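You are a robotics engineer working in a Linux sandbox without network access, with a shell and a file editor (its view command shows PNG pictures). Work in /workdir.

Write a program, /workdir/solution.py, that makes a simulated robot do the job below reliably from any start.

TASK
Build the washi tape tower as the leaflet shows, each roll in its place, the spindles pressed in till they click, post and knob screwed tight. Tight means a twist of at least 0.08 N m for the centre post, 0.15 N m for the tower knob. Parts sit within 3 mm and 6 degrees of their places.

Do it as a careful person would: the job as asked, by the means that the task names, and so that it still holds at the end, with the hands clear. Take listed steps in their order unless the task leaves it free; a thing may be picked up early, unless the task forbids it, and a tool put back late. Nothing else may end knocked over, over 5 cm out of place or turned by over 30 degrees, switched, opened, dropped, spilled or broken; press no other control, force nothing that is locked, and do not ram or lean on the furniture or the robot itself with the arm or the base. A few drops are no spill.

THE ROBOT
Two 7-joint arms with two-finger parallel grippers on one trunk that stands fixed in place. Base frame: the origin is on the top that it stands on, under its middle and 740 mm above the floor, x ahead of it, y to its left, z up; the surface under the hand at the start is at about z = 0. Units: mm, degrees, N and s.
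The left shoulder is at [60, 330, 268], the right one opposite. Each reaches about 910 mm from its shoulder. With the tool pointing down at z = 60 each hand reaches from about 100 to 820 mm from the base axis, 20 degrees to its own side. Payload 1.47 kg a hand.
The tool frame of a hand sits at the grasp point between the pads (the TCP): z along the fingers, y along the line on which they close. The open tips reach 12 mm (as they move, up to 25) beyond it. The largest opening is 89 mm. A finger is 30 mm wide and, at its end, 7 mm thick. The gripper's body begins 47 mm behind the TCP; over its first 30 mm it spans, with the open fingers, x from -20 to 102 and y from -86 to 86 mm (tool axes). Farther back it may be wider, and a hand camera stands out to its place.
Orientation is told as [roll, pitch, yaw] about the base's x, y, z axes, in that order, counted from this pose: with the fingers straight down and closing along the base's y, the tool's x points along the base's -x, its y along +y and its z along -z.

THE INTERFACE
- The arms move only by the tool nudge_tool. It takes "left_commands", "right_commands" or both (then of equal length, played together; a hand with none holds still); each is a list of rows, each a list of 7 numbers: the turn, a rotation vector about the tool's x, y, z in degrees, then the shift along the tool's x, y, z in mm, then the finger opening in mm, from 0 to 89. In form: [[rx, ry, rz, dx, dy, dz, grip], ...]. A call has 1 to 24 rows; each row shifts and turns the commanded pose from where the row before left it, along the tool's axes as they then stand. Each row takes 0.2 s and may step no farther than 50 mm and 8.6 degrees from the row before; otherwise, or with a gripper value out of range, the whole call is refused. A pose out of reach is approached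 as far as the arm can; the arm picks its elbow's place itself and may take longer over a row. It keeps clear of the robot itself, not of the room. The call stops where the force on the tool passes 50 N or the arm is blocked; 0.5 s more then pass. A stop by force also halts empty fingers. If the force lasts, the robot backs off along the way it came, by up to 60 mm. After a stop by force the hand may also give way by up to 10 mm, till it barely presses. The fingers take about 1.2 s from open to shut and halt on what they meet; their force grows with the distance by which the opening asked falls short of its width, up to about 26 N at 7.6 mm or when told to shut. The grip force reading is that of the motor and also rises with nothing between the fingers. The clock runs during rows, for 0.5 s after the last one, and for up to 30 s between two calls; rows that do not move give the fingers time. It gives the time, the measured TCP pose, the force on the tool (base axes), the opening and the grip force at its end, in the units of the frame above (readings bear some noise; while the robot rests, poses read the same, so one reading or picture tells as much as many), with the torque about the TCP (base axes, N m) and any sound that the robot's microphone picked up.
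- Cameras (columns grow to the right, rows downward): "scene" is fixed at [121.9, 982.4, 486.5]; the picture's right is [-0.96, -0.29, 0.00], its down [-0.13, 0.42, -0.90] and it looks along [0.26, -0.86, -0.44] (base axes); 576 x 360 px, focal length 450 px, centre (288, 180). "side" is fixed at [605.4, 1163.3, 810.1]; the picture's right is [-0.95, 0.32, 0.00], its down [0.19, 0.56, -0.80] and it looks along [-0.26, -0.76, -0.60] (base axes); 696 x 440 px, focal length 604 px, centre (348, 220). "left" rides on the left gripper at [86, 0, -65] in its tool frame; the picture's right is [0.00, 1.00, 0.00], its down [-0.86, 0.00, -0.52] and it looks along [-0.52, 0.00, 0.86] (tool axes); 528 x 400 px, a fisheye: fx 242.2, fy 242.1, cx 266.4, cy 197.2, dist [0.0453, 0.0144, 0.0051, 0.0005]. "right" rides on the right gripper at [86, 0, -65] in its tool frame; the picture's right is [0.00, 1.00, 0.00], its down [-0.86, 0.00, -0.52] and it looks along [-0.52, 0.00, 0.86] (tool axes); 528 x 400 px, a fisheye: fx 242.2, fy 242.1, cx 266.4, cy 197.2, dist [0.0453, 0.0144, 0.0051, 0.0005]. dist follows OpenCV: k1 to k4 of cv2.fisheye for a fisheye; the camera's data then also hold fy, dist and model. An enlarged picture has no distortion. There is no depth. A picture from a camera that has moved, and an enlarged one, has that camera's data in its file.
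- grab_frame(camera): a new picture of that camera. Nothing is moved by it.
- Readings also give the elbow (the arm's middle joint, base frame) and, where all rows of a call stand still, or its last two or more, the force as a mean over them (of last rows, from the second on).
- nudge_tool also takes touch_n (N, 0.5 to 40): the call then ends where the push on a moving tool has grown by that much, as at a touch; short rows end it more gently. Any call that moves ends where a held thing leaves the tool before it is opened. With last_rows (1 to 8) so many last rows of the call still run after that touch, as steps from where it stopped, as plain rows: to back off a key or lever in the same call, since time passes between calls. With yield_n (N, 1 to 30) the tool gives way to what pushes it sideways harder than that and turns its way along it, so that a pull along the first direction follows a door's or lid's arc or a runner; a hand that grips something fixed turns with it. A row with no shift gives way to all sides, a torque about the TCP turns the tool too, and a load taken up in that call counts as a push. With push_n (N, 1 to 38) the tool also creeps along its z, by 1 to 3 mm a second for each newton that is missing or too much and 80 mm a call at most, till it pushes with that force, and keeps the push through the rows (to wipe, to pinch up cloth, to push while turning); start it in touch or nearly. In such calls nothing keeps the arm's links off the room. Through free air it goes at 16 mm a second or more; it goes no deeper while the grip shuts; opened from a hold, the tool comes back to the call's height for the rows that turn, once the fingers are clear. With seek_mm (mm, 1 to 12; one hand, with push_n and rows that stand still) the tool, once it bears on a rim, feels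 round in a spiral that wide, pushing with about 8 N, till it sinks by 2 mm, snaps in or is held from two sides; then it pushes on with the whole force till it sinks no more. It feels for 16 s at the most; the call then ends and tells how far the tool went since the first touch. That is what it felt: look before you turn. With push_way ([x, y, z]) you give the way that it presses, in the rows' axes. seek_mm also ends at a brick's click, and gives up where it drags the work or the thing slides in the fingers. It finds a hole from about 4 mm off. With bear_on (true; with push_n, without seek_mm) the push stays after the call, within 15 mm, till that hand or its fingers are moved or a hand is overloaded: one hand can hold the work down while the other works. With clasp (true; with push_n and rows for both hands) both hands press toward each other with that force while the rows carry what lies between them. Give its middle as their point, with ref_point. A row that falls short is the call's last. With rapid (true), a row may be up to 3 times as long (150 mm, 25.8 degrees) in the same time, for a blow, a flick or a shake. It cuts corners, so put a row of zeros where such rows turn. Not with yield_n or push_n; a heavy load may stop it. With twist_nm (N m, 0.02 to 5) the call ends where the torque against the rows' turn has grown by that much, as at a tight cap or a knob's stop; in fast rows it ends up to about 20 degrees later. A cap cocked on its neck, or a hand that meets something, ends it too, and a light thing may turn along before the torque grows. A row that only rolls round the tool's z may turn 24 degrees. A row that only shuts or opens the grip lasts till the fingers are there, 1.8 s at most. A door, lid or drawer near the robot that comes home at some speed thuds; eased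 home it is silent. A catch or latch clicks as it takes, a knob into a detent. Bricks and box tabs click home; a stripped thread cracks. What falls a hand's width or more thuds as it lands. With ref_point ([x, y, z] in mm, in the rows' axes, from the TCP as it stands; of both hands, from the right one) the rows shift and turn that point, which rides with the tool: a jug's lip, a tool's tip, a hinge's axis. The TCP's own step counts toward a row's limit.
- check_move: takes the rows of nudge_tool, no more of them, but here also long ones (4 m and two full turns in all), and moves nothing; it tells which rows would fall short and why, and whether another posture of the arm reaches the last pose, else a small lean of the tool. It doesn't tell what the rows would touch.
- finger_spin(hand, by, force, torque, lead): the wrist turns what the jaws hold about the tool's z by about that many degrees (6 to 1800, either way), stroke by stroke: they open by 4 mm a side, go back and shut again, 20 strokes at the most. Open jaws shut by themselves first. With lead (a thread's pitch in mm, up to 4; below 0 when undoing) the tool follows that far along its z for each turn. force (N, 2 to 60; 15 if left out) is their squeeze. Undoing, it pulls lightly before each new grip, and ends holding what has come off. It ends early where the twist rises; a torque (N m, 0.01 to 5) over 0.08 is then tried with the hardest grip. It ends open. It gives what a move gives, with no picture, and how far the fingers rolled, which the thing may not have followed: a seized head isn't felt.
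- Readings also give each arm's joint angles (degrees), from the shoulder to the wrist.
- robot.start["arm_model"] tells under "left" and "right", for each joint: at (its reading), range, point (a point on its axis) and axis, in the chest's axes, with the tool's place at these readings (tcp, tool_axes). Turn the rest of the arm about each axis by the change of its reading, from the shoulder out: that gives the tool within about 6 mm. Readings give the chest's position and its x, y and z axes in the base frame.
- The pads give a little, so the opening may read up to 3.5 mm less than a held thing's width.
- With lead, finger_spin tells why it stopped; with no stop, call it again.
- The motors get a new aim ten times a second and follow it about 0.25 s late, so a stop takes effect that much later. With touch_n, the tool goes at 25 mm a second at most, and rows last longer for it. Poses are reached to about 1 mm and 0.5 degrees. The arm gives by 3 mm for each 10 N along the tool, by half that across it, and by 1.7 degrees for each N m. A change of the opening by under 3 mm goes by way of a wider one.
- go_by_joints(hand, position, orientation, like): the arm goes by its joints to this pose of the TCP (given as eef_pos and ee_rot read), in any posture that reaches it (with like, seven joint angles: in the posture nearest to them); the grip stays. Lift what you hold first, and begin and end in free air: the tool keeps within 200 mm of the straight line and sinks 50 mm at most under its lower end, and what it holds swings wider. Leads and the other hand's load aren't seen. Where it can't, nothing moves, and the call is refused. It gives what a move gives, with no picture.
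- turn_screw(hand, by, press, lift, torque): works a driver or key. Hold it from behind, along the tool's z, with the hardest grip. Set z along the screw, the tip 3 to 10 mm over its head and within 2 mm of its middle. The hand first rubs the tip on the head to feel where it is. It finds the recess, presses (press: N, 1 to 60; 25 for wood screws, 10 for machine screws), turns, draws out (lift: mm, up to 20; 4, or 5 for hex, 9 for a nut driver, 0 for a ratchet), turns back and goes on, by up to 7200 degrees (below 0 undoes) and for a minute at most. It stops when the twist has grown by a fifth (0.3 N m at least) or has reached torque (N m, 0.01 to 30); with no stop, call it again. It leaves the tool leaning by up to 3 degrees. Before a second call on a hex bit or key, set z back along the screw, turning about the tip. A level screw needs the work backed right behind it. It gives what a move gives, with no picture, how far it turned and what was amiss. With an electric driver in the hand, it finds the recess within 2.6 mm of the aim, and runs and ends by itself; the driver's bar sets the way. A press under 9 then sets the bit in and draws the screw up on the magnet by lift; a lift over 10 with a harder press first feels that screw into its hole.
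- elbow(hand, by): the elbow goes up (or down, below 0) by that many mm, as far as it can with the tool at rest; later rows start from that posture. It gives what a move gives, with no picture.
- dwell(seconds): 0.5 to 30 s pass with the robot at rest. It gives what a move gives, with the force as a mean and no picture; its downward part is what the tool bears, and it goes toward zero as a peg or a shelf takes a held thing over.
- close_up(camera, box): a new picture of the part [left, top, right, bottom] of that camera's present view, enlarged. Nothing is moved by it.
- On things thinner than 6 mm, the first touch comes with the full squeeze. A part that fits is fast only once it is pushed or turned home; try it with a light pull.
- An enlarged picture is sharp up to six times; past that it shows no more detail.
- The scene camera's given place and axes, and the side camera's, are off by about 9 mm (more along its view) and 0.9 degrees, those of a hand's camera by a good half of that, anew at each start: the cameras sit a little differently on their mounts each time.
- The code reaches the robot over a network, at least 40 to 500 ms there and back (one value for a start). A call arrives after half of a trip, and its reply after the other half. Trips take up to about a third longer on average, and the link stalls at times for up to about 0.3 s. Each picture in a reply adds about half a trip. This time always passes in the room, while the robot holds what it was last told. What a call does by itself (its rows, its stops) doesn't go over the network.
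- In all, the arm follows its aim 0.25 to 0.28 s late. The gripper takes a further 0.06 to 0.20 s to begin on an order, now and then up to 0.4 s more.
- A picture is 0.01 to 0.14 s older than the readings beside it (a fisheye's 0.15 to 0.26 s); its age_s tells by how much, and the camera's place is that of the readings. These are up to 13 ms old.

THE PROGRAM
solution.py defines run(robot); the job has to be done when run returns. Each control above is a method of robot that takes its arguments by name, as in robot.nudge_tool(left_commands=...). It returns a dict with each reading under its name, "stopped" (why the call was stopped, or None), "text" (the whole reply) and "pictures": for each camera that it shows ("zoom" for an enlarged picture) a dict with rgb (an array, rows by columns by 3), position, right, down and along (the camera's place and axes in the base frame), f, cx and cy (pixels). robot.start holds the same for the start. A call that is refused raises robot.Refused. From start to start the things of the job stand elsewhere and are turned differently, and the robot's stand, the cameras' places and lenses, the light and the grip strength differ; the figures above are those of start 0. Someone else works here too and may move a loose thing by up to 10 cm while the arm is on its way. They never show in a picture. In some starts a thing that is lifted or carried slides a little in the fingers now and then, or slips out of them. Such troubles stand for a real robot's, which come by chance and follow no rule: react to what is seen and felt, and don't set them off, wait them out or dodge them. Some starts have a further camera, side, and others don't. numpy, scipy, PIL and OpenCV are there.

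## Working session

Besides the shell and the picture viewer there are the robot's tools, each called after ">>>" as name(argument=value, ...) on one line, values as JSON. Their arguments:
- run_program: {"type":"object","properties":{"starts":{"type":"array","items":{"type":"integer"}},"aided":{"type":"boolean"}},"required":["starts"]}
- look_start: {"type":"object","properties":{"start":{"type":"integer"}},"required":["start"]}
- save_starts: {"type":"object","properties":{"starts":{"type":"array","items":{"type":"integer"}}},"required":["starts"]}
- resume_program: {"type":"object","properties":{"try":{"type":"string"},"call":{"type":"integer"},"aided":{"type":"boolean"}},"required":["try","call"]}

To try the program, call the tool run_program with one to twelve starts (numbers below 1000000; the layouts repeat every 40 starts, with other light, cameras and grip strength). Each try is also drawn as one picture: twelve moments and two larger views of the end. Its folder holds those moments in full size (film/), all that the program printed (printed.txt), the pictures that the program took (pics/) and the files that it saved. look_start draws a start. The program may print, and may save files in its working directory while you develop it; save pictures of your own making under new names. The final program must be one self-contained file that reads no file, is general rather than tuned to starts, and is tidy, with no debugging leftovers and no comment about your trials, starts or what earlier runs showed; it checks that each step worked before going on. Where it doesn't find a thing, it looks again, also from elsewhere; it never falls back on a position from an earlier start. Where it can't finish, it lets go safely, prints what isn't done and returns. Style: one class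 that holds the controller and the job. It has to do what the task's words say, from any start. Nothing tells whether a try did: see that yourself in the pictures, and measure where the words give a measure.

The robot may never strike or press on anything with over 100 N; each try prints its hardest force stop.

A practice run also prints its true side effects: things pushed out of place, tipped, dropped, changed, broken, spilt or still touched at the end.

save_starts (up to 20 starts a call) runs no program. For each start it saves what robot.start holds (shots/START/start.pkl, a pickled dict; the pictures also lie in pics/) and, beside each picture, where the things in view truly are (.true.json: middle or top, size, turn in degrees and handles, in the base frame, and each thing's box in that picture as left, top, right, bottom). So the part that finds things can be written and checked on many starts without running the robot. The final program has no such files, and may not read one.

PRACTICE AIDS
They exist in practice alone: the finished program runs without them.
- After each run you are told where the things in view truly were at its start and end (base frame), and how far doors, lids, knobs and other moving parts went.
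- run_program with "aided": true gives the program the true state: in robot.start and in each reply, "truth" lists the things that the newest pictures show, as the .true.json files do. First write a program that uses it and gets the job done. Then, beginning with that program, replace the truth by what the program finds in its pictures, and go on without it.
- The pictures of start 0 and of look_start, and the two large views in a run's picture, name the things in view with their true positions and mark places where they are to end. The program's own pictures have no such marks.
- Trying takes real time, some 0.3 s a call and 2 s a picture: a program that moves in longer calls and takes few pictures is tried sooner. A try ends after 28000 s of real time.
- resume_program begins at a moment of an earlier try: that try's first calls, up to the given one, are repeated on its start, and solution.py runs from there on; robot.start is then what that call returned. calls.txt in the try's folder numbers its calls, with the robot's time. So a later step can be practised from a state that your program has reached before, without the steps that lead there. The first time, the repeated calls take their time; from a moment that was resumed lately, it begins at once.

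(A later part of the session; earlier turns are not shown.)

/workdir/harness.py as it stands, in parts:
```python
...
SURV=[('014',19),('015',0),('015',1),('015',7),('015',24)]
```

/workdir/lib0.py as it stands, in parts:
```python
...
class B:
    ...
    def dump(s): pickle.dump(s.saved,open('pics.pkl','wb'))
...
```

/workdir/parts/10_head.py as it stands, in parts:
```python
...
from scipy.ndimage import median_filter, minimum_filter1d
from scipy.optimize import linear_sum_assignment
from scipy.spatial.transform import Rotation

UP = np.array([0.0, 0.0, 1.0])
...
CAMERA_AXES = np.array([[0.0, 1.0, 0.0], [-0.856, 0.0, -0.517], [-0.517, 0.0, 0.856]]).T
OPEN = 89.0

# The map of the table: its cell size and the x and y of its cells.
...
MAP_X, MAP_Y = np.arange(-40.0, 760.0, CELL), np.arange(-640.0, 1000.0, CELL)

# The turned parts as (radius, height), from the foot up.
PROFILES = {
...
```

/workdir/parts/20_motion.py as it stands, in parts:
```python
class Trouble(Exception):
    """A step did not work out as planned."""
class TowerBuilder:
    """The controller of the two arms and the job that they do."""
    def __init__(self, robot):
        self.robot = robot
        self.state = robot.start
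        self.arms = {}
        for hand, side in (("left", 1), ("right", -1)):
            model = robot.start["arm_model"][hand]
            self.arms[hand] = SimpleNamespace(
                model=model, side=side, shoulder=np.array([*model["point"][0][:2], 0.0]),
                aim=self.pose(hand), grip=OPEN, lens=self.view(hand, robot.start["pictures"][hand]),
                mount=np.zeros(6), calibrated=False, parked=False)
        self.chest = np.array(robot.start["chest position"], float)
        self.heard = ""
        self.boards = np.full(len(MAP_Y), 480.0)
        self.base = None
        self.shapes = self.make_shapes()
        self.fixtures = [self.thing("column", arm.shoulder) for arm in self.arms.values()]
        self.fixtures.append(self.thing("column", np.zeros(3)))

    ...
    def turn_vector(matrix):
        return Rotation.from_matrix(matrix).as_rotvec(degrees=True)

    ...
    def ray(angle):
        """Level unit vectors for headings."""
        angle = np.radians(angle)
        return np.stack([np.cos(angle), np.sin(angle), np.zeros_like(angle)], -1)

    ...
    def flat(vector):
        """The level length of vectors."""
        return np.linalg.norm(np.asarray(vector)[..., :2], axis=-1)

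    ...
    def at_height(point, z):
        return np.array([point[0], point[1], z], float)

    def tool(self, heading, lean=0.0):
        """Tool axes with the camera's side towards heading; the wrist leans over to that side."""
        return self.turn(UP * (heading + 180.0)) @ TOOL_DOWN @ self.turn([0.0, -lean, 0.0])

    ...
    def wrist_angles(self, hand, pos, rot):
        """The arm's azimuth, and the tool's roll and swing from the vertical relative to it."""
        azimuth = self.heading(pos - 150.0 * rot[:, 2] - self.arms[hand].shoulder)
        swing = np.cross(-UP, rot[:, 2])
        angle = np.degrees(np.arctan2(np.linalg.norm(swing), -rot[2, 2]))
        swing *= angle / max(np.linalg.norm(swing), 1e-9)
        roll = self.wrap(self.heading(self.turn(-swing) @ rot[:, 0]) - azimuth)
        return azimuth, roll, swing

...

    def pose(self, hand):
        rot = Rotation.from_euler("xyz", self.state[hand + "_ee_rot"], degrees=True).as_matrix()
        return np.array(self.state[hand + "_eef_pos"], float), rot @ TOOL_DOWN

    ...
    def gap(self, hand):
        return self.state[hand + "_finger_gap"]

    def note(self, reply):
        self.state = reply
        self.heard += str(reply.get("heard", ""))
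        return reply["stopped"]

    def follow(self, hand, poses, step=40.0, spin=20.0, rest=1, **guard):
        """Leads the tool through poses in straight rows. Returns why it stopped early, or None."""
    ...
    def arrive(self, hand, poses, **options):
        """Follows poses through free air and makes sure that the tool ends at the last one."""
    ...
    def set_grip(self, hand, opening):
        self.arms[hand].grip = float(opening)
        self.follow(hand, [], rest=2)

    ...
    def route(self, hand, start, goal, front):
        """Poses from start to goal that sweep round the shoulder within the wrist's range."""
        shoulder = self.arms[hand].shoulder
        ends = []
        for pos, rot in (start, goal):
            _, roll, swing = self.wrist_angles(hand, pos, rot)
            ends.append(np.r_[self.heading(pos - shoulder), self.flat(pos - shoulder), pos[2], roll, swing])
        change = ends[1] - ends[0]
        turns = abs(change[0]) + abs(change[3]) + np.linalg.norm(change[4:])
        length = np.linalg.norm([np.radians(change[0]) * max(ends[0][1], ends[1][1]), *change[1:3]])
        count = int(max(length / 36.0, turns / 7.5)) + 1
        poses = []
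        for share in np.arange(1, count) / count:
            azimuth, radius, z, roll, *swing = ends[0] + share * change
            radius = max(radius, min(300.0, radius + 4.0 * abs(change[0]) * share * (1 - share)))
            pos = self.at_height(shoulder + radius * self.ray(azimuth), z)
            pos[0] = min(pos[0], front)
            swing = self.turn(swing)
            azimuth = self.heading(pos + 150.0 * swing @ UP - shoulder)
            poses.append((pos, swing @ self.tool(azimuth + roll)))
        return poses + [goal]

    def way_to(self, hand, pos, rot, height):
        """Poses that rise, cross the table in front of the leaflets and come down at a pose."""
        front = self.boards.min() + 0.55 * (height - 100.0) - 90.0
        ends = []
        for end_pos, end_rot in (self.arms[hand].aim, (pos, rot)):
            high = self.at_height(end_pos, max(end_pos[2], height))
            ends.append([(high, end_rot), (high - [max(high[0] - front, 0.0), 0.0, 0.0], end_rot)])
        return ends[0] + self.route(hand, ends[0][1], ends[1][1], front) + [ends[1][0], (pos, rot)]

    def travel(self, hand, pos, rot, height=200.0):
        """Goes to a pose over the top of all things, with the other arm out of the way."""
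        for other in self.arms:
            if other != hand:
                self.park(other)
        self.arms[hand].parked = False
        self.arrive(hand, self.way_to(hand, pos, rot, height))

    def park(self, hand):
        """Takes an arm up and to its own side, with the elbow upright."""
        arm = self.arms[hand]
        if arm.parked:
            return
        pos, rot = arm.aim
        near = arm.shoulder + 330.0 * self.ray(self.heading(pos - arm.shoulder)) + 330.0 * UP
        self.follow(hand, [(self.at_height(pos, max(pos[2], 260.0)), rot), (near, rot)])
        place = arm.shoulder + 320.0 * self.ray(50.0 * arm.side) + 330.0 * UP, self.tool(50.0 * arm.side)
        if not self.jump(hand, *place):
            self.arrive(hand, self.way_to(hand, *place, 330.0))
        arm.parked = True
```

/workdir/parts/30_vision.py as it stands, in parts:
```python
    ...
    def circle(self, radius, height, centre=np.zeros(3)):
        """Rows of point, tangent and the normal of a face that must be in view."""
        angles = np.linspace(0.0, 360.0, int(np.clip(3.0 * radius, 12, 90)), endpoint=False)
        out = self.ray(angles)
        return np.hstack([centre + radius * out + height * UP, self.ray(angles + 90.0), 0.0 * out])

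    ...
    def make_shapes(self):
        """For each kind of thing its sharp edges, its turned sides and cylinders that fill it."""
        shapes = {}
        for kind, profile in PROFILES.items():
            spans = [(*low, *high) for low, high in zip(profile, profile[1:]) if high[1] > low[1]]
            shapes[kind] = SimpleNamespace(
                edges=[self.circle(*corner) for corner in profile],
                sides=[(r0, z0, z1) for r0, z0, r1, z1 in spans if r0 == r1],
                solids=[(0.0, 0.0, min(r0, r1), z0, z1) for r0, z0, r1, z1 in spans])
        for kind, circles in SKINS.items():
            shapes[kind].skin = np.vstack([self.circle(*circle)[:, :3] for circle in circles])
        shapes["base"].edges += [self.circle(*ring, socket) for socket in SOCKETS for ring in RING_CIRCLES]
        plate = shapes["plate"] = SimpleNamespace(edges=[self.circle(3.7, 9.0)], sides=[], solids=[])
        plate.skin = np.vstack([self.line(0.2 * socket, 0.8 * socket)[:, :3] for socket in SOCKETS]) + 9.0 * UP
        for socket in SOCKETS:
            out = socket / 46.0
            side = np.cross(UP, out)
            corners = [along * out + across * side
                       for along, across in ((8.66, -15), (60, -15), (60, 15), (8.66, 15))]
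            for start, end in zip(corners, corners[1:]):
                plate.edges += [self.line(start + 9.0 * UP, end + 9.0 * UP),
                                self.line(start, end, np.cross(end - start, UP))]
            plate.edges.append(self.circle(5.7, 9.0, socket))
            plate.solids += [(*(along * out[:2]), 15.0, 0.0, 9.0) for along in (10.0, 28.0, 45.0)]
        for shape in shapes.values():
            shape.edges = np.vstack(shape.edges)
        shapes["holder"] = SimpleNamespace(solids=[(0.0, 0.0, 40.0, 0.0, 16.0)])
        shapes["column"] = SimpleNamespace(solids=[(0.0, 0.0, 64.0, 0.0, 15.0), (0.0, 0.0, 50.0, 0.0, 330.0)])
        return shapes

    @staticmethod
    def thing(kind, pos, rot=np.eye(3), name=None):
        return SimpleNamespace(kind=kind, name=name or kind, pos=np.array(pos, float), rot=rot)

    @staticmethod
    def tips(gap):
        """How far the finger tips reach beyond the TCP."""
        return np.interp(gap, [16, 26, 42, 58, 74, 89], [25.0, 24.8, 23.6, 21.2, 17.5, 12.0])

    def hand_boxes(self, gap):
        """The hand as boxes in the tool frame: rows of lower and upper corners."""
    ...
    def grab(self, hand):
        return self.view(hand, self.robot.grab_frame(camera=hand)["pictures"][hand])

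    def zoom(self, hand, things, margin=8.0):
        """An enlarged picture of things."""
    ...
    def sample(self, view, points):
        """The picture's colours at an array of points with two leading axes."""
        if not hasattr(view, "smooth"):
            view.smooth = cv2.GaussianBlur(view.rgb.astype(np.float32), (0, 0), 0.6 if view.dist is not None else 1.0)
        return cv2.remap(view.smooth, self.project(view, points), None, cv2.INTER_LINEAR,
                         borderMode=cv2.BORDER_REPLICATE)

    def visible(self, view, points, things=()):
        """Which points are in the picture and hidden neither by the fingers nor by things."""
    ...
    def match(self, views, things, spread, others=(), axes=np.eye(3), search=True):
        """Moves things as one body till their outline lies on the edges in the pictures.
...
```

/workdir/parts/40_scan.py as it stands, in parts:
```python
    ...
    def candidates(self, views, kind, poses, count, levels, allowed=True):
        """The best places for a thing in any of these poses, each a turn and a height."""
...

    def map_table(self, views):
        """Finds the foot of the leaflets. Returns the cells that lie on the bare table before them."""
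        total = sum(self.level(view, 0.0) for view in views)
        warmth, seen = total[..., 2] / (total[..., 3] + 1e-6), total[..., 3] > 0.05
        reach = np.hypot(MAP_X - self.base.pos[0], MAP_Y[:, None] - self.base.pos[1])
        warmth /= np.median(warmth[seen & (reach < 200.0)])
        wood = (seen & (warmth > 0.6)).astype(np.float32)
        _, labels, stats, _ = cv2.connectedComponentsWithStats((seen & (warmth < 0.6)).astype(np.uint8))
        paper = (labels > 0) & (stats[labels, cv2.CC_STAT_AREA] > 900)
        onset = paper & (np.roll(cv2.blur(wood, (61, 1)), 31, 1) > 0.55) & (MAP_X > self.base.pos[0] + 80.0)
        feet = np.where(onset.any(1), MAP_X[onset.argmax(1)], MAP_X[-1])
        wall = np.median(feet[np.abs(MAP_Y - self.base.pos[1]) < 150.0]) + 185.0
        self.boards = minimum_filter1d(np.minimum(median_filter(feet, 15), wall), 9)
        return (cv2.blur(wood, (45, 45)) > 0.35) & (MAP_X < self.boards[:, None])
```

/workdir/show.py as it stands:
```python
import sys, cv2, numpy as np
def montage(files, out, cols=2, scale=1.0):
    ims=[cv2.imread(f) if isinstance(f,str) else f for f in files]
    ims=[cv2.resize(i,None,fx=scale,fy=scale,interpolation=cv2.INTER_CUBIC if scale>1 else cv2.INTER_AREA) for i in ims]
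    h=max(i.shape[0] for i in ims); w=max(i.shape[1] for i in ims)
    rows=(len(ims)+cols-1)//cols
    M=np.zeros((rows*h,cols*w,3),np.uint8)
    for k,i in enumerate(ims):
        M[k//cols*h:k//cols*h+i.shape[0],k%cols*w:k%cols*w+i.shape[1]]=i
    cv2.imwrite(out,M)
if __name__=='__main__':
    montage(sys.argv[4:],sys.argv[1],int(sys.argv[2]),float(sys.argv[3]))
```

```bash
cd /workdir && python3 - <<'E'
s=open('parts/10_head.py').read()
s=s.replace("from scipy.optimize import linear_sum_assignment\n","")
s=s.replace('''# The turned parts as''','''# The leaflet's rolls in its order: colour, ring and the height of the roll's foot.
ROLLS = [
    ("brown", "brown", 15), ("green", "green", 15), ("red", "red", 15),
    ("cream", "brown", 45), ("teal", "green", 30), ("orange", "red", 30),
    ("black", "brown", 60), ("blue", "green", 45), ("yellow", "red", 45),
    ("purple", "green", 60), ("pink", "red", 60),
]

# Colours against the table, as logarithms: brightness, red to green, yellow to blue.
COLOURS = {
    "red": (-0.36, 0.42, 0.11), "orange": (-0.18, 0.20, 0.33), "yellow": (-0.04, -0.03, 0.32),
    "pink": (0.07, 0.13, -0.21), "green": (-0.30, -0.32, -0.02), "teal": (-0.22, -0.47, -0.40),
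    "blue": (-0.27, -0.22, -0.60), "purple": (-0.20, 0.06, -0.49), "brown": (-0.41, 0.09, 0.03),
    "cream": (0.19, -0.11, -0.18), "black": (-0.60, -0.04, -0.14), "spindle": (-0.50, 0.10, 0.21),
    "post": (-0.46, 0.20, 0.55), "knob": (-0.62, 0.09, 0.03), "plate": (-0.42, 0.02, -0.13),
}

# For each kind of part: its width in the fingers, the height of the finger tips over its
# foot, and the height in the tower at which its foot meets the hole or pin that takes it.
HANDLING = {
    "post": (15.7, 33.0, 25.0), "spindle": (26.0, 45.0, 15.0), "roll": (42.0, 4.0, 89.0),
    "wide roll": (42.0, 12.0, 89.0), "plate": (30.0, 2.0, 99.0), "knob": (27.5, 11.0, 99.0),
}

# The turned parts as''')
open('parts/10_head.py','w').write(s)

s=open('parts/20_motion.py').read()
s=s.replace('''        self.boards = np.full(len(MAP_Y), 480.0)
        self.base = None
''','''        self.leaflet, self.boards, self.bare = 495.0, None, None
        self.base, self.sockets = None, {}
        self.parts = [self.part("post", "post", "centre post", None, 15.0)]
        self.parts += [self.part("spindle", "spindle", f"spindle in the {ring} ring", ring, 6.0)
                       for ring in ("brown", "green", "red")]
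        self.parts += [self.part("wide roll" if colour == "brown" else "roll", colour, f"{colour} roll", ring, height)
                       for colour, ring, height in ROLLS]
        self.parts += [self.part("plate", "plate", "plate", None, 81.0), self.part("knob", "knob", "knob", None, 90.0)]
''')
s=s.replace("pos - 150.0 * rot[:, 2] - self","pos - WRIST * rot[:, 2] - self").replace("pos + 150.0 * swing @ UP","pos + WRIST * swing @ UP")
s=s.replace("front = self.boards.min() + 0.55 * (height - 100.0) - 90.0","front = self.leaflet - 15.0")
s=s.replace('''    def park(self, hand):''','''    def reachable(self, hand, pos, rot):
        """Asks the robot whether the way to a pose is open to the arm."""
        poses = self.way_to(hand, pos, rot, 200.0)
        poses = poses[:2] + poses[2:-3][::len(poses) // 19 + 1] + poses[-3:]
        rows = [[*map(float, self.turn_vector(rot0.T @ rot1)), *map(float, rot0.T @ (pos1 - pos0)), 60.0]
                for (pos0, rot0), (pos1, rot1) in zip([self.arms[hand].aim] + poses, poses)]
        text = self.robot.check_move(**{hand + "_commands": rows})["text"]
        if "every row is in reach" not in text: self.log("check", hand, pos, text[:300])
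        return "every row is in reach" in text

    def park(self, hand):''')
s=s.replace('''        for other in self.arms:
            if other != hand:
                self.park(other)
''','''        self.park(self.other(hand))
''')
s=s.replace('''    def pose(self, hand):''','''    @staticmethod
    def other(hand):
        return "right" if hand == "left" else "left"

    def pose(self, hand):''')
open('parts/20_motion.py','w').write(s)
s=open('parts/10_head.py').read()
s=s.replace("OPEN = 89.0\n","WRIST = 247.0\nOPEN = 89.0\n")
open('parts/10_head.py','w').write(s)

s=open('parts/30_vision.py').read()
s=s.replace('''    def thing(kind, pos, rot=np.eye(3), name=None):
        return SimpleNamespace(kind=kind, name=name or kind, pos=np.array(pos, float), rot=rot)
''','''    def thing(kind, pos, rot=np.eye(3)):
        return SimpleNamespace(kind=kind, pos=np.array(pos, float), rot=rot)

    @staticmethod
    def part(kind, colour, name, ring, height):
        width, depth, entry = HANDLING[kind]
        return SimpleNamespace(
            kind=kind, colour=colour, name=name, ring=ring, height=height, width=width, depth=depth, entry=entry,
            pos=None, rot=np.eye(3), hand=None, in_hand=None, placed=False, disturbed=False)
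''')
s=s.replace('''0.0, 16.0)])
        shapes["column"]''','''0.0, 16.0)])
        shapes["column"]''')
open('parts/30_vision.py','w').write(s)

s=open('parts/40_scan.py').read()
s=s.replace('''        """Finds the foot of the leaflets. Returns the cells that lie on the bare table before them."""''','''        """Finds the foot of the leaflets and the cells that lie on the table before them."""''')
s=s.replace('''        wall = np.median(feet[np.abs(MAP_Y - self.base.pos[1]) < 150.0]) + 185.0
        self.boards = minimum_filter1d(np.minimum(median_filter(feet, 15), wall), 9)
        return (cv2.blur(wood, (45, 45)) > 0.35) & (MAP_X < self.boards[:, None])
''','''        self.leaflet = np.median(feet[np.abs(MAP_Y - self.base.pos[1]) < 150.0])
        self.boards = minimum_filter1d(np.minimum(median_filter(feet, 15), self.leaflet + 185.0), 9)
        self.bare = cv2.blur(wood, (45, 45)) * (MAP_X < self.boards[:, None])
''')
s=s.replace('''    def map_table(''','''    def mismatch(self, part, colour):
        return np.linalg.norm((colour - COLOURS[part.colour]) / [0.22, 0.06, 0.08])

    def map_table(''')
open('parts/40_scan.py','w').write(s)
E
cat > parts/50_survey.py <<'E'
    # ------------------------------------------------------------------ finding the parts

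    def seat(self, part):
        """Where a part's foot belongs."""
        socket = SOCKETS[self.sockets[part.ring]] if part.ring else np.zeros(3)
        return self.base.pos + self.base.rot @ socket + part.height * UP

    def things(self, but=()):
        """All that stands on the table, with the fitted parts where the base has them."""
        for part in self.parts:
            if part.placed:
                part.pos, part.rot = self.seat(part), self.base.rot
        found = [self.base, *self.fixtures, *(part for part in self.parts if part.pos is not None)]
        return [thing for thing in found if thing is not None and not any(thing is other for other in but)]

    def frame(self):
        """The base and the parts that are fixed to it without play."""
        self.things()
        return [self.base] + [part for part in self.parts if part.placed and part.kind in ("post", "spindle")]

    def viewpoint(self, hand, pos, rot):
        """Travels to a pose, or as near to it as is easy for the arm."""
        for shoulder, far in ((self.arms[self.other(hand)].shoulder, 2000.0), (self.arms[hand].shoulder, 640.0)):
            radius = np.clip(self.flat(pos - shoulder), 290.0, far)
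            pos = self.at_height(shoulder + radius * self.ray(self.heading(pos - shoulder)), pos[2])
        roll = self.wrist_angles(hand, pos, rot)[1]
        rot = self.turn(UP * (np.clip(roll, -150.0, 150.0) - roll)) @ rot
        self.park(self.other(hand))
        if not self.reachable(hand, pos, rot):
            return False
        self.travel(hand, pos, rot)
        return True

    def find_base(self):
        """Looks for the base till one picture shows it clearly, and tells its rings by colour."""
        poses = [(self.turn(UP * angle), 0.0) for angle in range(0, 120, 6)]
        stands = [(330, 330, -90), (330, 120, 90), (330, 0, -90), (330, 480, 90),
                  (330, -100, 90), (330, 600, -90), (400, 200, 0), (400, -100, 0)]
        if self.base is not None:
            stands = [(*(self.base.pos[:2] - 40.0 * self.ray(heading)[:2]), heading) for heading in (-90, 0, 70)] + stands
        for x, y, heading in stands:
            if not self.viewpoint("left", np.array([x, y, 320.0]), self.tool(heading)):
                continue
            base = self.candidates([self.grab("left")], "base", poses, 1, {})[0]
            view = self.zoom("left", [base], 15.0)
            built = [self.thing(part.kind, base.pos + base.rot @ socket + part.height * UP)
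                     for part in self.parts if part.placed
                     for socket in (SOCKETS if part.ring else np.zeros((1, 3)))]
            quality = self.match([view], [base], [4, 4, 0.5 if self.arms["left"].calibrated else 6, 0, 0, 2], built)
            tints = []
            for socket in SOCKETS:
                points = base.pos + self.circle(23.6, 15.0, socket)[:, :3] @ base.rot.T
                points = points[self.visible(view, points, built)]
                if len(points) > 5:
                    red, green, _ = np.median(self.sample(view, points[None])[0], 0) + 10.0
                    tints.append(np.log(red / green))
            self.log("base", base.pos, base.score, quality, tints)
            if quality > 0.5 and len(tints) == 3 and np.diff(np.sort(tints)).min() > 0.15:
                base.pos[2] = 0.0
                self.base, self.sockets = base, dict(zip(("green", "brown", "red"), np.argsort(tints)))
                return
        raise Trouble("the base is not to be seen")

    def calibrate(self, hand):
        """Finds the error of a hand camera's mount from views of the base from all round."""
        arm, views, rows, places = self.arms[hand], [], [], []
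        azimuth = self.heading(self.base.pos - arm.shoulder)
        for roll, height, lean in ((-135, 220, 0), (-45, 260, -25), (45, 200, 0), (135, 280, 0),
                                   (0, 220, -15), (90, 240, 15), (-90, 240, 0)):
            pos = self.at_height(self.base.pos + 30.0 * self.ray(azimuth + roll), height)
            if len(views) == 4 or not self.viewpoint(hand, pos, self.tool(azimuth + roll, lean)):
                continue
            view, seen = self.zoom(hand, [self.base], 15.0), self.thing("base", self.base.pos, self.base.rot)
            others = self.things(but=[self.base])
            if max(self.match([view], [seen], [spread, spread, 5, 0, 0, 2], others) for spread in (8, 3)) > 0.5:
                views.append(view)
                rows.append(np.hstack([view.axes, -np.eye(3)[:, :2]]))
                places.append(seen.pos)
                self.base.rot = seen.rot
        if len(views) < 3:
            raise Trouble("the base is not where it was seen")
        solution = np.linalg.lstsq(np.vstack(rows), -np.concatenate(places), rcond=None)[0]
        arm.mount[:3] += solution[:3]
        self.base.pos = self.at_height(solution[3:], 0.0)
        spread = [2, 2, 0, 0, 0, 1, 4, 4, 4, 0.6, 0.6, 0.6]
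        quality = self.match(views, [self.base], spread, self.things(but=[self.base]), search=False)
        self.log("calibrated", hand, quality, self.base.pos, arm.mount)
        if quality < 0.5:
            arm.mount[:] = 0.0
            raise Trouble("the views of the base do not agree")
        arm.calibrated = True

    def survey_views(self, shift):
        """Pictures of the whole table round the base, from both directions."""
        views = []
        for x, y, heading in ((90, 330, -70), (-70, 130, -110), (90, -60, -70), (-70, -260, -110), (70, -380, -80),
                              (-90, -230, 80), (90, -50, 70), (-90, 130, 90), (90, 300, 70), (-70, 420, 100)):
            pos = np.array([np.clip(self.base.pos[0], 310.0, 390.0) + x, self.base.pos[1] + y + shift, 300.0])
            if self.viewpoint("left", pos, self.tool(heading + 0.2 * shift)):
                views.append(self.grab("left"))
        return views

    def resting_poses(self, part):
        """The turns and heights at which a part may lie on the table."""
        if part.kind == "plate":
            return [[(self.turn(UP * angle), 0.0) for angle in range(0, 120, 6)]]
        poses = [[(np.eye(3), 0.0)]]
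        if part.kind == "post":
            poses.append([(np.eye(3), 4.0)])
        if part.disturbed:
            lying = self.turn([0.0, 90.0, 0.0])
            poses.append([(self.turn(UP * angle) @ lying, part.width / 2.0) for angle in range(0, 360, 10)])
        return poses

    def middle(self, thing):
        return thing.pos + thing.rot[:, 2] * max(solid[4] for solid in self.shapes[thing.kind].solids) / 2.0

    def identify(self, views):
        """Gives each loose part the place that fits its shape and colour best."""
        loose = [part for part in self.parts if not part.placed]
        allowed = (self.bare > 0.35) & (np.hypot(MAP_X - self.base.pos[0], MAP_Y[:, None] - self.base.pos[1]) > 76.0)
        levels, offers = {}, []
        for part in loose:
            part.pos = None
        others = self.things()
        for kind in dict.fromkeys(part.kind for part in loose):
            parts = [part for part in loose if part.kind == kind]
            for poses in self.resting_poses(max(parts, key=lambda part: part.disturbed)):
                for thing in self.candidates(views, kind, poses, len(parts) + 3, levels, allowed):
                    near = [view for view in views if self.flat(thing.pos - view.origin) < 1.1 * view.origin[2]]
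                    if thing.score < 0.2 or not near:
                        continue
                    spread = [1.5, 1.5, 0, 0, 0, 3 if len(poses) > 1 else 0]
                    merit = thing.score + self.match(near, [thing], spread, others, search=len(poses) > 1)
                    colour = self.colour(near, thing, others)
                    offers += [(merit - 0.08 * self.mismatch(part, colour), part, thing) for part in parts]
        taken = []
        for merit, part, thing in sorted(offers, key=lambda offer: -offer[0]):
            middle = self.middle(thing)
            if merit > 0.75 and part.pos is None and all(
                    self.flat(middle - place) > 0.45 * (part.width + width) for place, width in taken):
                part.pos, part.rot = thing.pos, thing.rot
                taken.append((middle, 70.0 if part.kind == "plate" else part.width))
                self.log("  found", part.name, part.pos, part.rot[2, 2], merit)
        post = self.parts[0]
        if not post.placed and not post.disturbed and post.pos is not None:
            self.fixtures[3:] = [self.thing("holder", self.at_height(post.pos, 0.0))]

    def survey(self):
        """Finds the base and all loose parts; looks again from elsewhere for those it misses."""
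        self.set_grip("left", OPEN)
        self.find_base()
        if not self.arms["left"].calibrated:
            self.calibrate("left")
        views = []
        for shift in (0.0, 90.0, -90.0):
            views += self.survey_views(shift)
            self.keep("survey", views)
            self.map_table(views)
            self.identify(views)
            missing = [part for part in self.parts if part.pos is None]
            if not missing:
                return
            for part in missing:
                part.disturbed = True
        self.log("missing", [part.name for part in missing])

E
cat > parts/60_plan.py <<'E'
    # ------------------------------------------------------------------ choosing a grasp

    def hand_points(self, gap):
        """Points on the surface of the hand, in the tool frame."""
        clouds = []
        for box in self.hand_boxes(gap):
            spans = [np.linspace(low, high, int((high - low) / 10.0) + 2) for low, high in zip(box[:3], box[3:])]
            grid = np.stack(np.meshgrid(*spans), -1).reshape(-1, 3)
            clouds.append(grid[((grid == box[:3]) | (grid == box[3:])).any(1)])
        return np.vstack(clouds)

    def clearance(self, points, things):
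        """The least room between points and the table, leaflets, wall and things."""
        x, y, z = points.T
        room = min((np.interp(y, MAP_Y, self.boards) + 0.55 * z - x).min() - 4.0, self.leaflet + 185.0 - x.max())
        for thing in things:
            if self.flat(thing.pos - points[0]) > 280.0:
                continue
            for cx, cy, radius, bottom, top in self.shapes[thing.kind].solids:
                upright = thing.rot[2, 2] > 0.9
                for along in [top] if upright else np.linspace(bottom, top, 5):
                    centre = thing.pos + thing.rot @ [cx, cy, along] + (0.0 if upright else radius) * UP
                    room = min(room, np.maximum(self.flat(points - centre) - radius, 4.0 * (z - centre[2])).min())
        return room

    def merit(self, hand, pos, rot, cloud, things):
        """How good a pose is for the hand; not above zero if it cannot be used."""
        radius = self.flat(pos - WRIST * rot[:, 2] - self.arms[hand].shoulder)
        roll = abs(self.wrist_angles(hand, pos, rot)[1])
        points = pos + cloud @ rot.T
        if not 208.0 < radius < 700.0 or roll > 160.0 or points[cloud[:, 2] < -30.0, 2].min() < 6.0:
            return 0.0
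        ease = 1.0 - roll / 700.0 - max(240.0 - radius, radius - 675.0, 0.0) / 60.0
        return (min(self.clearance(points, things), 25.0) - 3.0) * ease

    def grip_pose(self, part, rot, out):
        """Where the TCP stands to grip a part with these tool axes, out from the part's axis."""
        axis, tip = part.rot[:, 2], self.tips(part.width)
        slope = rot[:, 0] @ axis
        touch = np.clip(-16.0 * slope, -8.0, 8.0)
        point = part.pos + part.rot @ out + axis * (part.depth + (15.5 - abs(touch)) * abs(slope))
        pos = point - rot @ [touch, 0.0, tip]
        lowest = pos[2] + tip * rot[2, 2] - 15.5 * abs(rot[2, 0])
        return pos + max(2.0 - lowest, 0.0) * UP

    def grips(self, part, lean):
        """The tool axes and offsets with which a part can be gripped at this lean."""
        if part.kind == "plate":
            return [(self.tool(self.heading(part.rot @ socket) + about, lean), 0.6 * socket)
                    for socket in SOCKETS for about in (0.0, 180.0)]
        if part.rot[2, 2] > 0.9:
            return [(self.tool(heading, lean), np.zeros(3)) for heading in range(0, 360, 15)]
        return [(self.tool(self.heading(part.rot[:, 2]) + (180.0 if lean < 0 else 0.0), lean), np.zeros(3))]

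    def plan(self, part, spots=None):
        """Chooses the hand and its poses to take a part to its seat, or else to one of some spots."""
        things = self.things(but=[part])
        wide, narrow = (self.hand_points(part.width + extra) for extra in (20.0, 10.0))
        leans = (0.0, 15.0, -15.0, 25.0, -25.0, 33.0) if part.rot[2, 2] > 0.9 else (-45.0, -55.0, 45.0)
        if spots is None and part.kind in ("post", "knob"):
            leans = (0.0,) if part.rot[2, 2] > 0.9 else ()
        turns = [self.turn(UP * angle) for angle in range(0, 360, 15)]
        if spots is None:
            spots, turns = [self.seat(part) + 3.0 * UP], [self.base.rot @ turn for turn in turns]
            turns = turns[::8] if part.kind == "plate" else turns
        for least in (9.0, 0.0):
            for lean in leans:
                for hand in self.arms:
                    picks = [(self.grip_pose(part, rot, out), rot, out) for rot, out in self.grips(part, lean)]
                    picks = [(self.merit(hand, *pick[:2], wide, things), *pick) for pick in picks]
                    picks = sorted((pick for pick in picks if pick[0] > least), key=lambda pick: -pick[0])
                    for _, pos, rot, out in picks[:6]:
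                        places = []
                        for spot in spots:
                            for turn in turns:
                                motion = turn @ part.rot.T
                                pose = (spot + motion @ (pos - part.pos), motion @ rot)
                                places.append((self.merit(hand, *pose, narrow, things), pose, spot))
                        places = sorted((place for place in places if place[0] > least / 3.0), key=lambda place: -place[0])
                        if not places:
                            continue
                        self.park(self.other(hand))
                        if not self.reachable(hand, pos, rot):
                            continue
                        for merit, pose, spot in places[:4]:
                            if self.reachable(hand, *pose):
                                self.log("plan", part.name, hand, "lean", lean, "pick", self.heading(rot[:, 0]), _, "place", self.heading(pose[1][:, 0]), merit)
                                return SimpleNamespace(hand=hand, rot=rot, out=out, place_rot=pose[1], spot=spot)
        return None

    def free_spots(self):
        """Places on the bare table, far from all things, from where a part is easily taken."""
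        x, y = np.meshgrid(MAP_X[::10], MAP_Y[::10])
        spots = np.dstack([x, y, 0.0 * x])[(self.bare[::10, ::10] > 0.8) & (x < self.leaflet - 60.0)]
        radii = np.array([self.flat(spots - arm.shoulder) for arm in self.arms.values()])
        spots = spots[(radii.min(0) > 260.0) & (radii[0] < 640.0) & (spots[:, 0] > 150.0)
                      & (self.flat(spots - self.base.pos) < 330.0)]
        room = np.min([self.flat(spots - self.middle(thing)) - (75.0 if thing.kind in ("base", "plate", "column") else 35.0)
                       for thing in self.things()], 0)
        chosen = []
        for spot in spots[np.argsort(-room)][:max(int((room > 45.0).sum()), 1)]:
            if all(self.flat(spot - other) > 90.0 for other in chosen):
                chosen.append(spot)
        return chosen[:4]

E
cat > parts/70_job.py <<'E'
    # ------------------------------------------------------------------ handling a part

    def hold(self, part):
        """Notes how a part lies in its hand."""
        pos, rot = self.pose(part.hand)
        part.in_hand = rot.T @ (part.pos - pos), rot.T @ part.rot

    def track(self, part):
        """Brings the place of a held part up to date."""
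        if abs(self.gap(part.hand) - part.width) > 5.0:
            raise Trouble("it is not in the fingers")
        pos, rot = self.pose(part.hand)
        part.pos, part.rot = pos + rot @ part.in_hand[0], rot @ part.in_hand[1]

    def pick(self, part, move):
        """Looks at a part from close by, grips it and lifts it."""
        hand = move.hand
        if not self.arms[hand].calibrated:
            self.set_grip(hand, OPEN)
            self.calibrate(hand)
        self.arms[hand].grip = part.width + 20.0
        grasp = part.rot.T @ move.rot
        free = part.kind == "plate" or part.rot[2, 2] < 0.9
        self.travel(hand, self.grip_pose(part, move.rot, move.out) + 55.0 * UP, move.rot)
        view, others, before = self.zoom(hand, [part], 16.0), self.things(but=[part]), part.pos
        quality = self.match([view], [part], [3, 3, 0.3, 0, 0, 3 * free], others)
        mismatch = self.mismatch(part, self.colour([view], part, others))
        self.log("pick", part.name, part.pos, part.pos - before, "q", quality, "colour", mismatch)
        self.keep("pick", [view], [part])
        if quality < 0.3:
            raise Trouble("it is not where it was seen")
        rot = part.rot @ grasp
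        pos = self.grip_pose(part, rot, move.out)
        self.arrive(hand, [(pos + 45.0 * UP, rot)], rest=0)
        self.descend(hand, pos[2] + 6.0, 4.0)
        self.shift(hand, pos - self.pose(hand)[0], step=3.0, touch_n=4.0)
        if self.pose(hand)[0][2] > pos[2] + 2.5:
            raise Trouble("the fingers met something on their way down")
        self.set_grip(hand, 0.0)
        tool_pos, tool_rot = self.pose(hand)
        part.pos = part.pos - tool_rot[:, 1] * (tool_rot[:, 1] @ (part.pos - tool_pos))
        part.hand, part.disturbed = hand, True
        self.hold(part)
        self.log("gripped", self.gap(hand), self.state[hand + "_grasp_force"], part.in_hand[0], tool_pos - pos)
        self.track(part)
        if self.shift(hand, 20.0 * UP, step=7.0, rest=0):
            raise Trouble("it does not come up")

    def descend(self, hand, z, limit):
        """Lowers the tool to a height. Returns False if it touches something before that."""
        for _ in range(3):
            tare = self.force(hand)
            if not self.shift(hand, (z - self.arms[hand].aim[0][2]) * UP, step=5.0, touch_n=limit):
                return True
            self.follow(hand, [], rest=3)
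            self.log("touch", self.pose(hand)[0], self.force(hand) - tare)
            if (self.force(hand) - tare)[2] > 1.2:
                break
        return False

    def line_up(self, part, foot, rot):
        """The tool pose near these axes that holds a part upright with its foot at a point."""
        offset, held = part.in_hand
        if part.kind == "plate" and part.pos is not None:
            turn = self.heading((self.base.rot.T @ rot @ held)[:, 0])
            rot = self.base.rot @ self.turn(UP * 120.0 * np.round(turn / 120.0)) @ held.T
        else:
            tilt = np.degrees(np.cross((rot @ held)[:, 2], UP))
            rot = self.turn(tilt) @ rot if np.linalg.norm(tilt) > 0.5 else rot
        return foot - rot @ offset, rot

    def measure_tower(self, view):
        frame, before = self.frame(), self.base.pos
        self.base.pos = self.at_height(self.base.pos, 0.0)
        quality = self.match([view], self.frame(), [2.5, 2.5, 0.3, 0, 0, 2], self.things(but=frame))
        self.log("  tower", self.base.pos, self.base.pos - before, self.heading(self.base.rot[:, 0]), "q", quality)
        if quality < 0.4:
            raise Trouble("the base is not where it was seen")

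    def measure_held(self, view, part):
        """Finds how a part really lies in the fingers."""
        self.track(part)
        before, others = part.in_hand, self.things(but=[part])
        best = None
        for spread in ([0.7, 0.3, 0.7, 0.2, 0.7, 0.5], [4, 0.3, 4, 0.2, 4, 0.5]):
            seen = self.thing(part.kind, part.pos, part.rot)
            spread[5] *= part.kind == "plate"
            quality = self.match([view], [seen], spread, others, view.tool[1])
            if best is None or quality > best[0] + 0.03:
                best = quality, seen
            self.log("     try", view.tool[1].T @ (seen.pos - part.pos), self.turn_vector(view.tool[1].T @ seen.rot @ part.rot.T @ view.tool[1]), quality)
        part.pos, part.rot = best[1].pos, best[1].rot
        self.hold(part)
        return best[0]

    def present(self, part, move):
        """Carries a part over its seat, looks at both and lines them up."""
        hand, rot = part.hand, move.place_rot
        self.travel(hand, *self.line_up(part, self.at_height(self.seat(part), part.entry + 18.0), rot))
        for _ in range(3):
            self.track(part)
            view = self.zoom(hand, [self.base, part])
            self.measure_held(view, part)
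            self.measure_tower(view)
            self.keep("present", [view], [part] + self.frame())
            pos, rot = self.line_up(part, self.at_height(self.seat(part), part.entry + 18.0), rot)
            change = np.linalg.norm(pos - self.arms[hand].aim[0])
            if change < 4.0:
                self.arrive(hand, [(pos - 11.0 * UP, rot)], step=6.0, rest=3)
                return
            self.arrive(hand, [(pos, rot)])
        raise Trouble("it does not stay lined up")

    def feel_down(self, part, goal, tare, limit):
        """Lowers a part in small steps over goal. Returns False if it bears on something first."""
        for _ in range(30):
            self.track(part)
            force = self.force(part.hand) - tare
            self.log("     ", part.pos - goal, force)
            if force[2] > limit:
                return False
            if part.pos[2] < goal[2] + 0.3:
                return True
            error = goal - part.pos
            self.shift(part.hand, np.clip(error * [0.8, 0.8, 1.0], -1.6, 1.6), rest=3)
        return False

    def press(self, hand, tare, load, steps=12):
        """Presses down with a load, and gives way to what pushes the tool sideways."""
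        for _ in range(steps):
            force = self.force(hand) - tare
            self.log("     press", self.pose(hand)[0], force, self.heard)
            if abs(force[2] - load) < 0.8 + 0.1 * load and self.flat(force) < 1.0 + 0.25 * load:
                return True
            self.shift(hand, np.clip((force - load * UP) * [0.13, 0.13, 0.33], -2.0, 2.0), rest=3)
        return False

    def enter(self, part):
        """Brings a part into its hole or onto its pins. Returns the tool's force without a load."""
        hand = part.hand
        tare = self.force(hand)
        floor = part.entry - 3.0 if part.kind != "plate" else 85.0
        for attempt in range(14):
            radius = 0.0 if attempt < 3 else 0.6 if attempt < 8 else 1.1
            aside = radius * self.ray(attempt * 144.0)
            goal = self.at_height(self.seat(part) + aside, floor)
            if self.feel_down(part, goal, tare, 2.2):
                return tare
            view = self.zoom(hand, [self.base, part])
            self.measure_tower(view)
            self.measure_held(view, part)
            self.keep("contact", [view], [part] + self.frame())
            self.log("contact", part.pos - self.seat(part), part.entry - part.height)
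            if part.pos[2] < floor + 0.7:
                return tare
            lifted = self.at_height(self.seat(part), part.pos[2] + 4.0)
            self.shift(hand, 4.0 * UP)
            self.follow(hand, [self.line_up(part, lifted, self.arms[hand].aim[1])], rest=3)
        raise Trouble("it does not go in")

    def release(self, part):
        """Opens the fingers a little and takes the hand up and away."""
        hand, part.hand = part.hand, None
        self.set_grip(hand, part.width + 10.0)
        pos, rot = self.arms[hand].aim
        self.follow(hand, [(pos + 15.0 * UP, rot)], step=8.0, rest=0)
        self.arrive(hand, [(self.at_height(pos, max(pos[2] + 60.0, 160.0)), rot)])

    def seat_spindle(self, part):
        tare = self.enter(part)
        self.heard = ""
        for load in (5.0, 11.0, 18.0):
            self.press(part.hand, tare, load)
            if self.heard:
                break
        self.track(part)
        self.log("seated", part.pos - self.seat(part), self.heard)
        if not self.heard:
            raise Trouble("it does not click")
        self.press(part.hand, tare, 0.0)

    def seat_roll(self, part):
        hand = part.hand
        self.track(part)
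        self.shift(hand, self.at_height(self.seat(part) - part.pos, -3.0))
        self.track(part)
        over = self.pose(hand)[0][2] - part.pos[2]
        self.descend(hand, max(part.height + over + 0.5, 45.0), 2.5)
        self.track(part)
        self.log("seated", part.pos - self.seat(part), self.force(hand))
        if part.pos[2] > 76.0:
            raise Trouble("it does not go over the spindle")

    def seat_plate(self, part):
        tare = self.enter(part)
        self.press(part.hand, tare, 2.0, 6)
        self.track(part)
        self.log("seated", part.pos - self.seat(part))

    def twist(self, hand, count=6):
        """The mean torque on the tool about the vertical."""
        readings = []
        for _ in range(count):
            self.note(self.robot.dwell(seconds=0.5))
            readings.append(self.state[hand + "_moment"][2])
        return np.mean(readings)

    def swing(self, hand, angle, lead=0.0, **options):
        """Turns the tool clockwise about the tower's axis."""
        pos, rot = self.arms[hand].aim
        centre = pos + self.at_height(self.base.pos - self.pose(hand)[0], 0.0)
        count = int(np.ceil(abs(angle) / 8.3))
        turns = [(self.turn(-UP * angle * share), share) for share in np.arange(1, count + 1) / count]
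        return self.follow(hand, [(centre + turn @ (pos - centre) - UP * lead * share * angle / 360.0, turn @ rot)
                                  for turn, share in turns], **options)

    def screw(self, part, torque):
        """Screws a part down, stroke by stroke, and tightens it."""
        hand = part.hand
        tare = self.enter(part)
        azimuth = self.heading(self.base.pos - self.arms[hand].shoulder)
        for stroke in range(24):
            self.press(hand, tare, 5.5)
            roll = self.wrist_angles(hand, *self.arms[hand].aim)[1]
            z0 = self.pose(hand)[0][2]
            stopped = self.swing(hand, np.clip(roll + 120.0, 30.0, 199.0), 1.0, rest=0, twist_nm=0.7 * torque)
            self.follow(hand, [], rest=3)
            self.log("stroke", stroke, z0, self.pose(hand)[0], self.force(hand) - tare, self.wrist_angles(hand, *self.pose(hand))[1], stopped, self.twist(hand, 3), self.heard)
            if stopped:
                self.press(hand, tare, 5.5)
                for k in range(14):
                    self.swing(hand, 4.0)
                    self.log("   tighten", self.twist(hand, 4), self.heard)
                self.follow(hand, [], rest=3)
                self.press(hand, tare, 0.0)
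                return
            self.press(hand, tare, 0.0)
            self.track(part)
            self.set_grip(hand, part.width + 9.0)
            rot = self.tool(azimuth + 95.0)
            pos = self.grip_pose(self.thing_of(part, self.at_height(self.base.pos, part.pos[2])), rot, np.zeros(3))
            self.follow(hand, self.route(hand, self.arms[hand].aim, (pos, rot), 1000.0), rest=0)
            self.shift(hand, pos - self.pose(hand)[0], rest=3)
            tare = self.force(hand)
            self.set_grip(hand, 0.0)
            self.follow(hand, [], rest=3)
            self.hold(part)
        raise Trouble("it does not get tight")

    def thing_of(self, part, pos):
        part.pos, part.rot = pos, np.eye(3)
        return part

    def inspect(self, hand, part):
        """Measures in a picture how far a part is from its seat."""
        part.pos, part.rot = self.seat(part), self.base.rot
        view = self.zoom(hand, [self.base, part])
        self.measure_tower(view)
        seen = self.thing(part.kind, self.seat(part), self.base.rot)
        play = 1.5 if "roll" in part.kind else 0.3
        quality = self.match([view], [seen], [play, play, 3, 0, 0, 0], self.things(but=[part]))
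        self.keep("inspect", [view], [seen] + self.frame())
        self.log("inspect", part.name, seen.pos - self.seat(part), "q", quality)

    def fit(self, part):
        move = self.plan(part)
        self.pick(part, move)
        self.present(part, move)
        if part.kind == "spindle":
            self.seat_spindle(part)
        elif part.kind == "plate":
            self.seat_plate(part)
        elif part.kind in ("post", "knob"):
            self.screw(part, 0.08 if part.kind == "post" else 0.15)
        else:
            self.seat_roll(part)
        self.release(part)
        part.placed = True
        self.inspect(move.hand, part)

    def build(self):
        self.park("right")
        self.park("left")
        self.survey()
        for part in self.parts:
            self.fit(part)
        self.park("left")
        self.park("right")
E
cat > parts/90_debug.py <<'E'

    kept = []

    def log(self, *items):
        def show(item):
            if isinstance(item, (np.ndarray, list)) and len(item) and not isinstance(item[0], str):
                return "[" + " ".join(f"{v:.2f}" for v in item) + "]"
            return f"{item:.3f}" if isinstance(item, (float, np.floating)) else str(item)
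        with open("log.txt", "a") as file:
            print(f"{self.state['time']:.0f}", *map(show, items), file=file)

    def keep(self, tag, views, things=()):
        import copy
        import pickle
        bare = [SimpleNamespace(**{k: v for k, v in vars(view).items() if k not in ("smooth", "plan")}) for view in views]
        self.kept.append(tag)
        with open("kept.pkl", "ab") as file:
            pickle.dump(dict(tag=tag, time=self.state["time"], views=bare, things=copy.deepcopy(list(things)), base=self.base,
                             parts=self.parts, sockets=self.sockets, fixtures=self.fixtures,
                             mount={h: a.mount for h, a in self.arms.items()}), file)


def run(robot):
    TowerBuilder(robot).build()
E
cat > t6.py <<'E'
from harness import *
import os
for run,n in SURV:
    b,V,T=survey(run,n); b.log=lambda *a:None; b.sockets=dict(red=0,green=1,brown=2)
    t=time.time(); b.map_table(V); b.identify(V); t1=time.time()-t
    b.park=lambda h:None; b.reachable=lambda *a:True
    out=[]; b.log=lambda *a:out.append(f"{a[1][:7]}:{a[2][0]}{a[4]:.0f}({a[7]:.0f},{a[10]:.0f})")
    t=time.time()
    for p in b.parts:
        if p.pos is None: out.append('MISSING '+p.name); continue
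        if b.plan(p) is None: out.append('NOPLAN '+p.name)
        p.placed=True
    print(n,round(t1),round(time.time()-t),' '.join(out), len(b.free_spots()))
E
python3 t6.py
```

```text
19 17 5 centre :l0(22,22) spindle:l0(22,20) spindle:l0(17,22) spindle:r0(22,21) brown r:l0(22,9) green r:l15(21,8) red rol:r15(18,3) cream r:l15(15,10) teal ro:l0(22,10) orange :l15(22,8) black r:r0(21,10) blue ro:l0(15,10) yellow :r0(20,10) purple :l0(20,10) pink ro:l0(19,10) plate:l0(22,12) knob:r0(22,20) 4
0 16 7 centre :l0(22,22) spindle:l0(22,20) spindle:l0(22,21) spindle:l0(17,21) brown r:l25(21,9) green r:l15(22,8) red rol:l15(16,10) cream r:l0(22,9) teal ro:l0(17,10) orange :l0(11,10) black r:l0(22,9) blue ro:r0(21,9) yellow :l0(22,10) purple :l25(21,10) pink ro:l0(22,10) plate:l0(21,12) knob:l0(22,20) 4
1 18 12 NOPLAN centre post spindle:l0(22,11) spindle:r0(22,11) spindle:l15(22,17) brown r:l0(22,5) NOPLAN green roll red rol:l15(22,10) cream r:l0(22,6) NOPLAN teal roll orange :l33(22,10) black r:l0(22,6) blue ro:l25(22,10) yellow :l15(22,10) purple :l25(22,10) pink ro:l15(22,10) plate:l15(21,13) NOPLAN knob 4
7 19 6 centre :l0(22,22) spindle:l0(22,20) spindle:l0(22,21) spindle:l0(22,21) brown r:l0(22,9) green r:l15(22,8) red rol:l15(22,3) cream r:l0(22,9) teal ro:r0(21,9) orange :l0(22,10) black r:l0(22,9) blue ro:l0(18,10) yellow :r0(22,10) purple :l0(22,10) pink ro:l0(22,10) plate:l0(21,12) knob:r0(22,20) 4
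24 17 6 centre :l0(22,22) spindle:l15(18,17) spindle:l0(22,19) spindle:r0(22,20) brown r:r0(14,10) green r:l15(21,9) red rol:l15(22,8) cream r:l0(22,10) teal ro:l0(22,9) orange :l0(15,10) black r:l0(22,10) blue ro:l0(22,9) yellow :l0(22,10) purple :l0(20,9) pink ro:l0(22,10) plate:l0(21,12) knob:r0(22,20) 4
```

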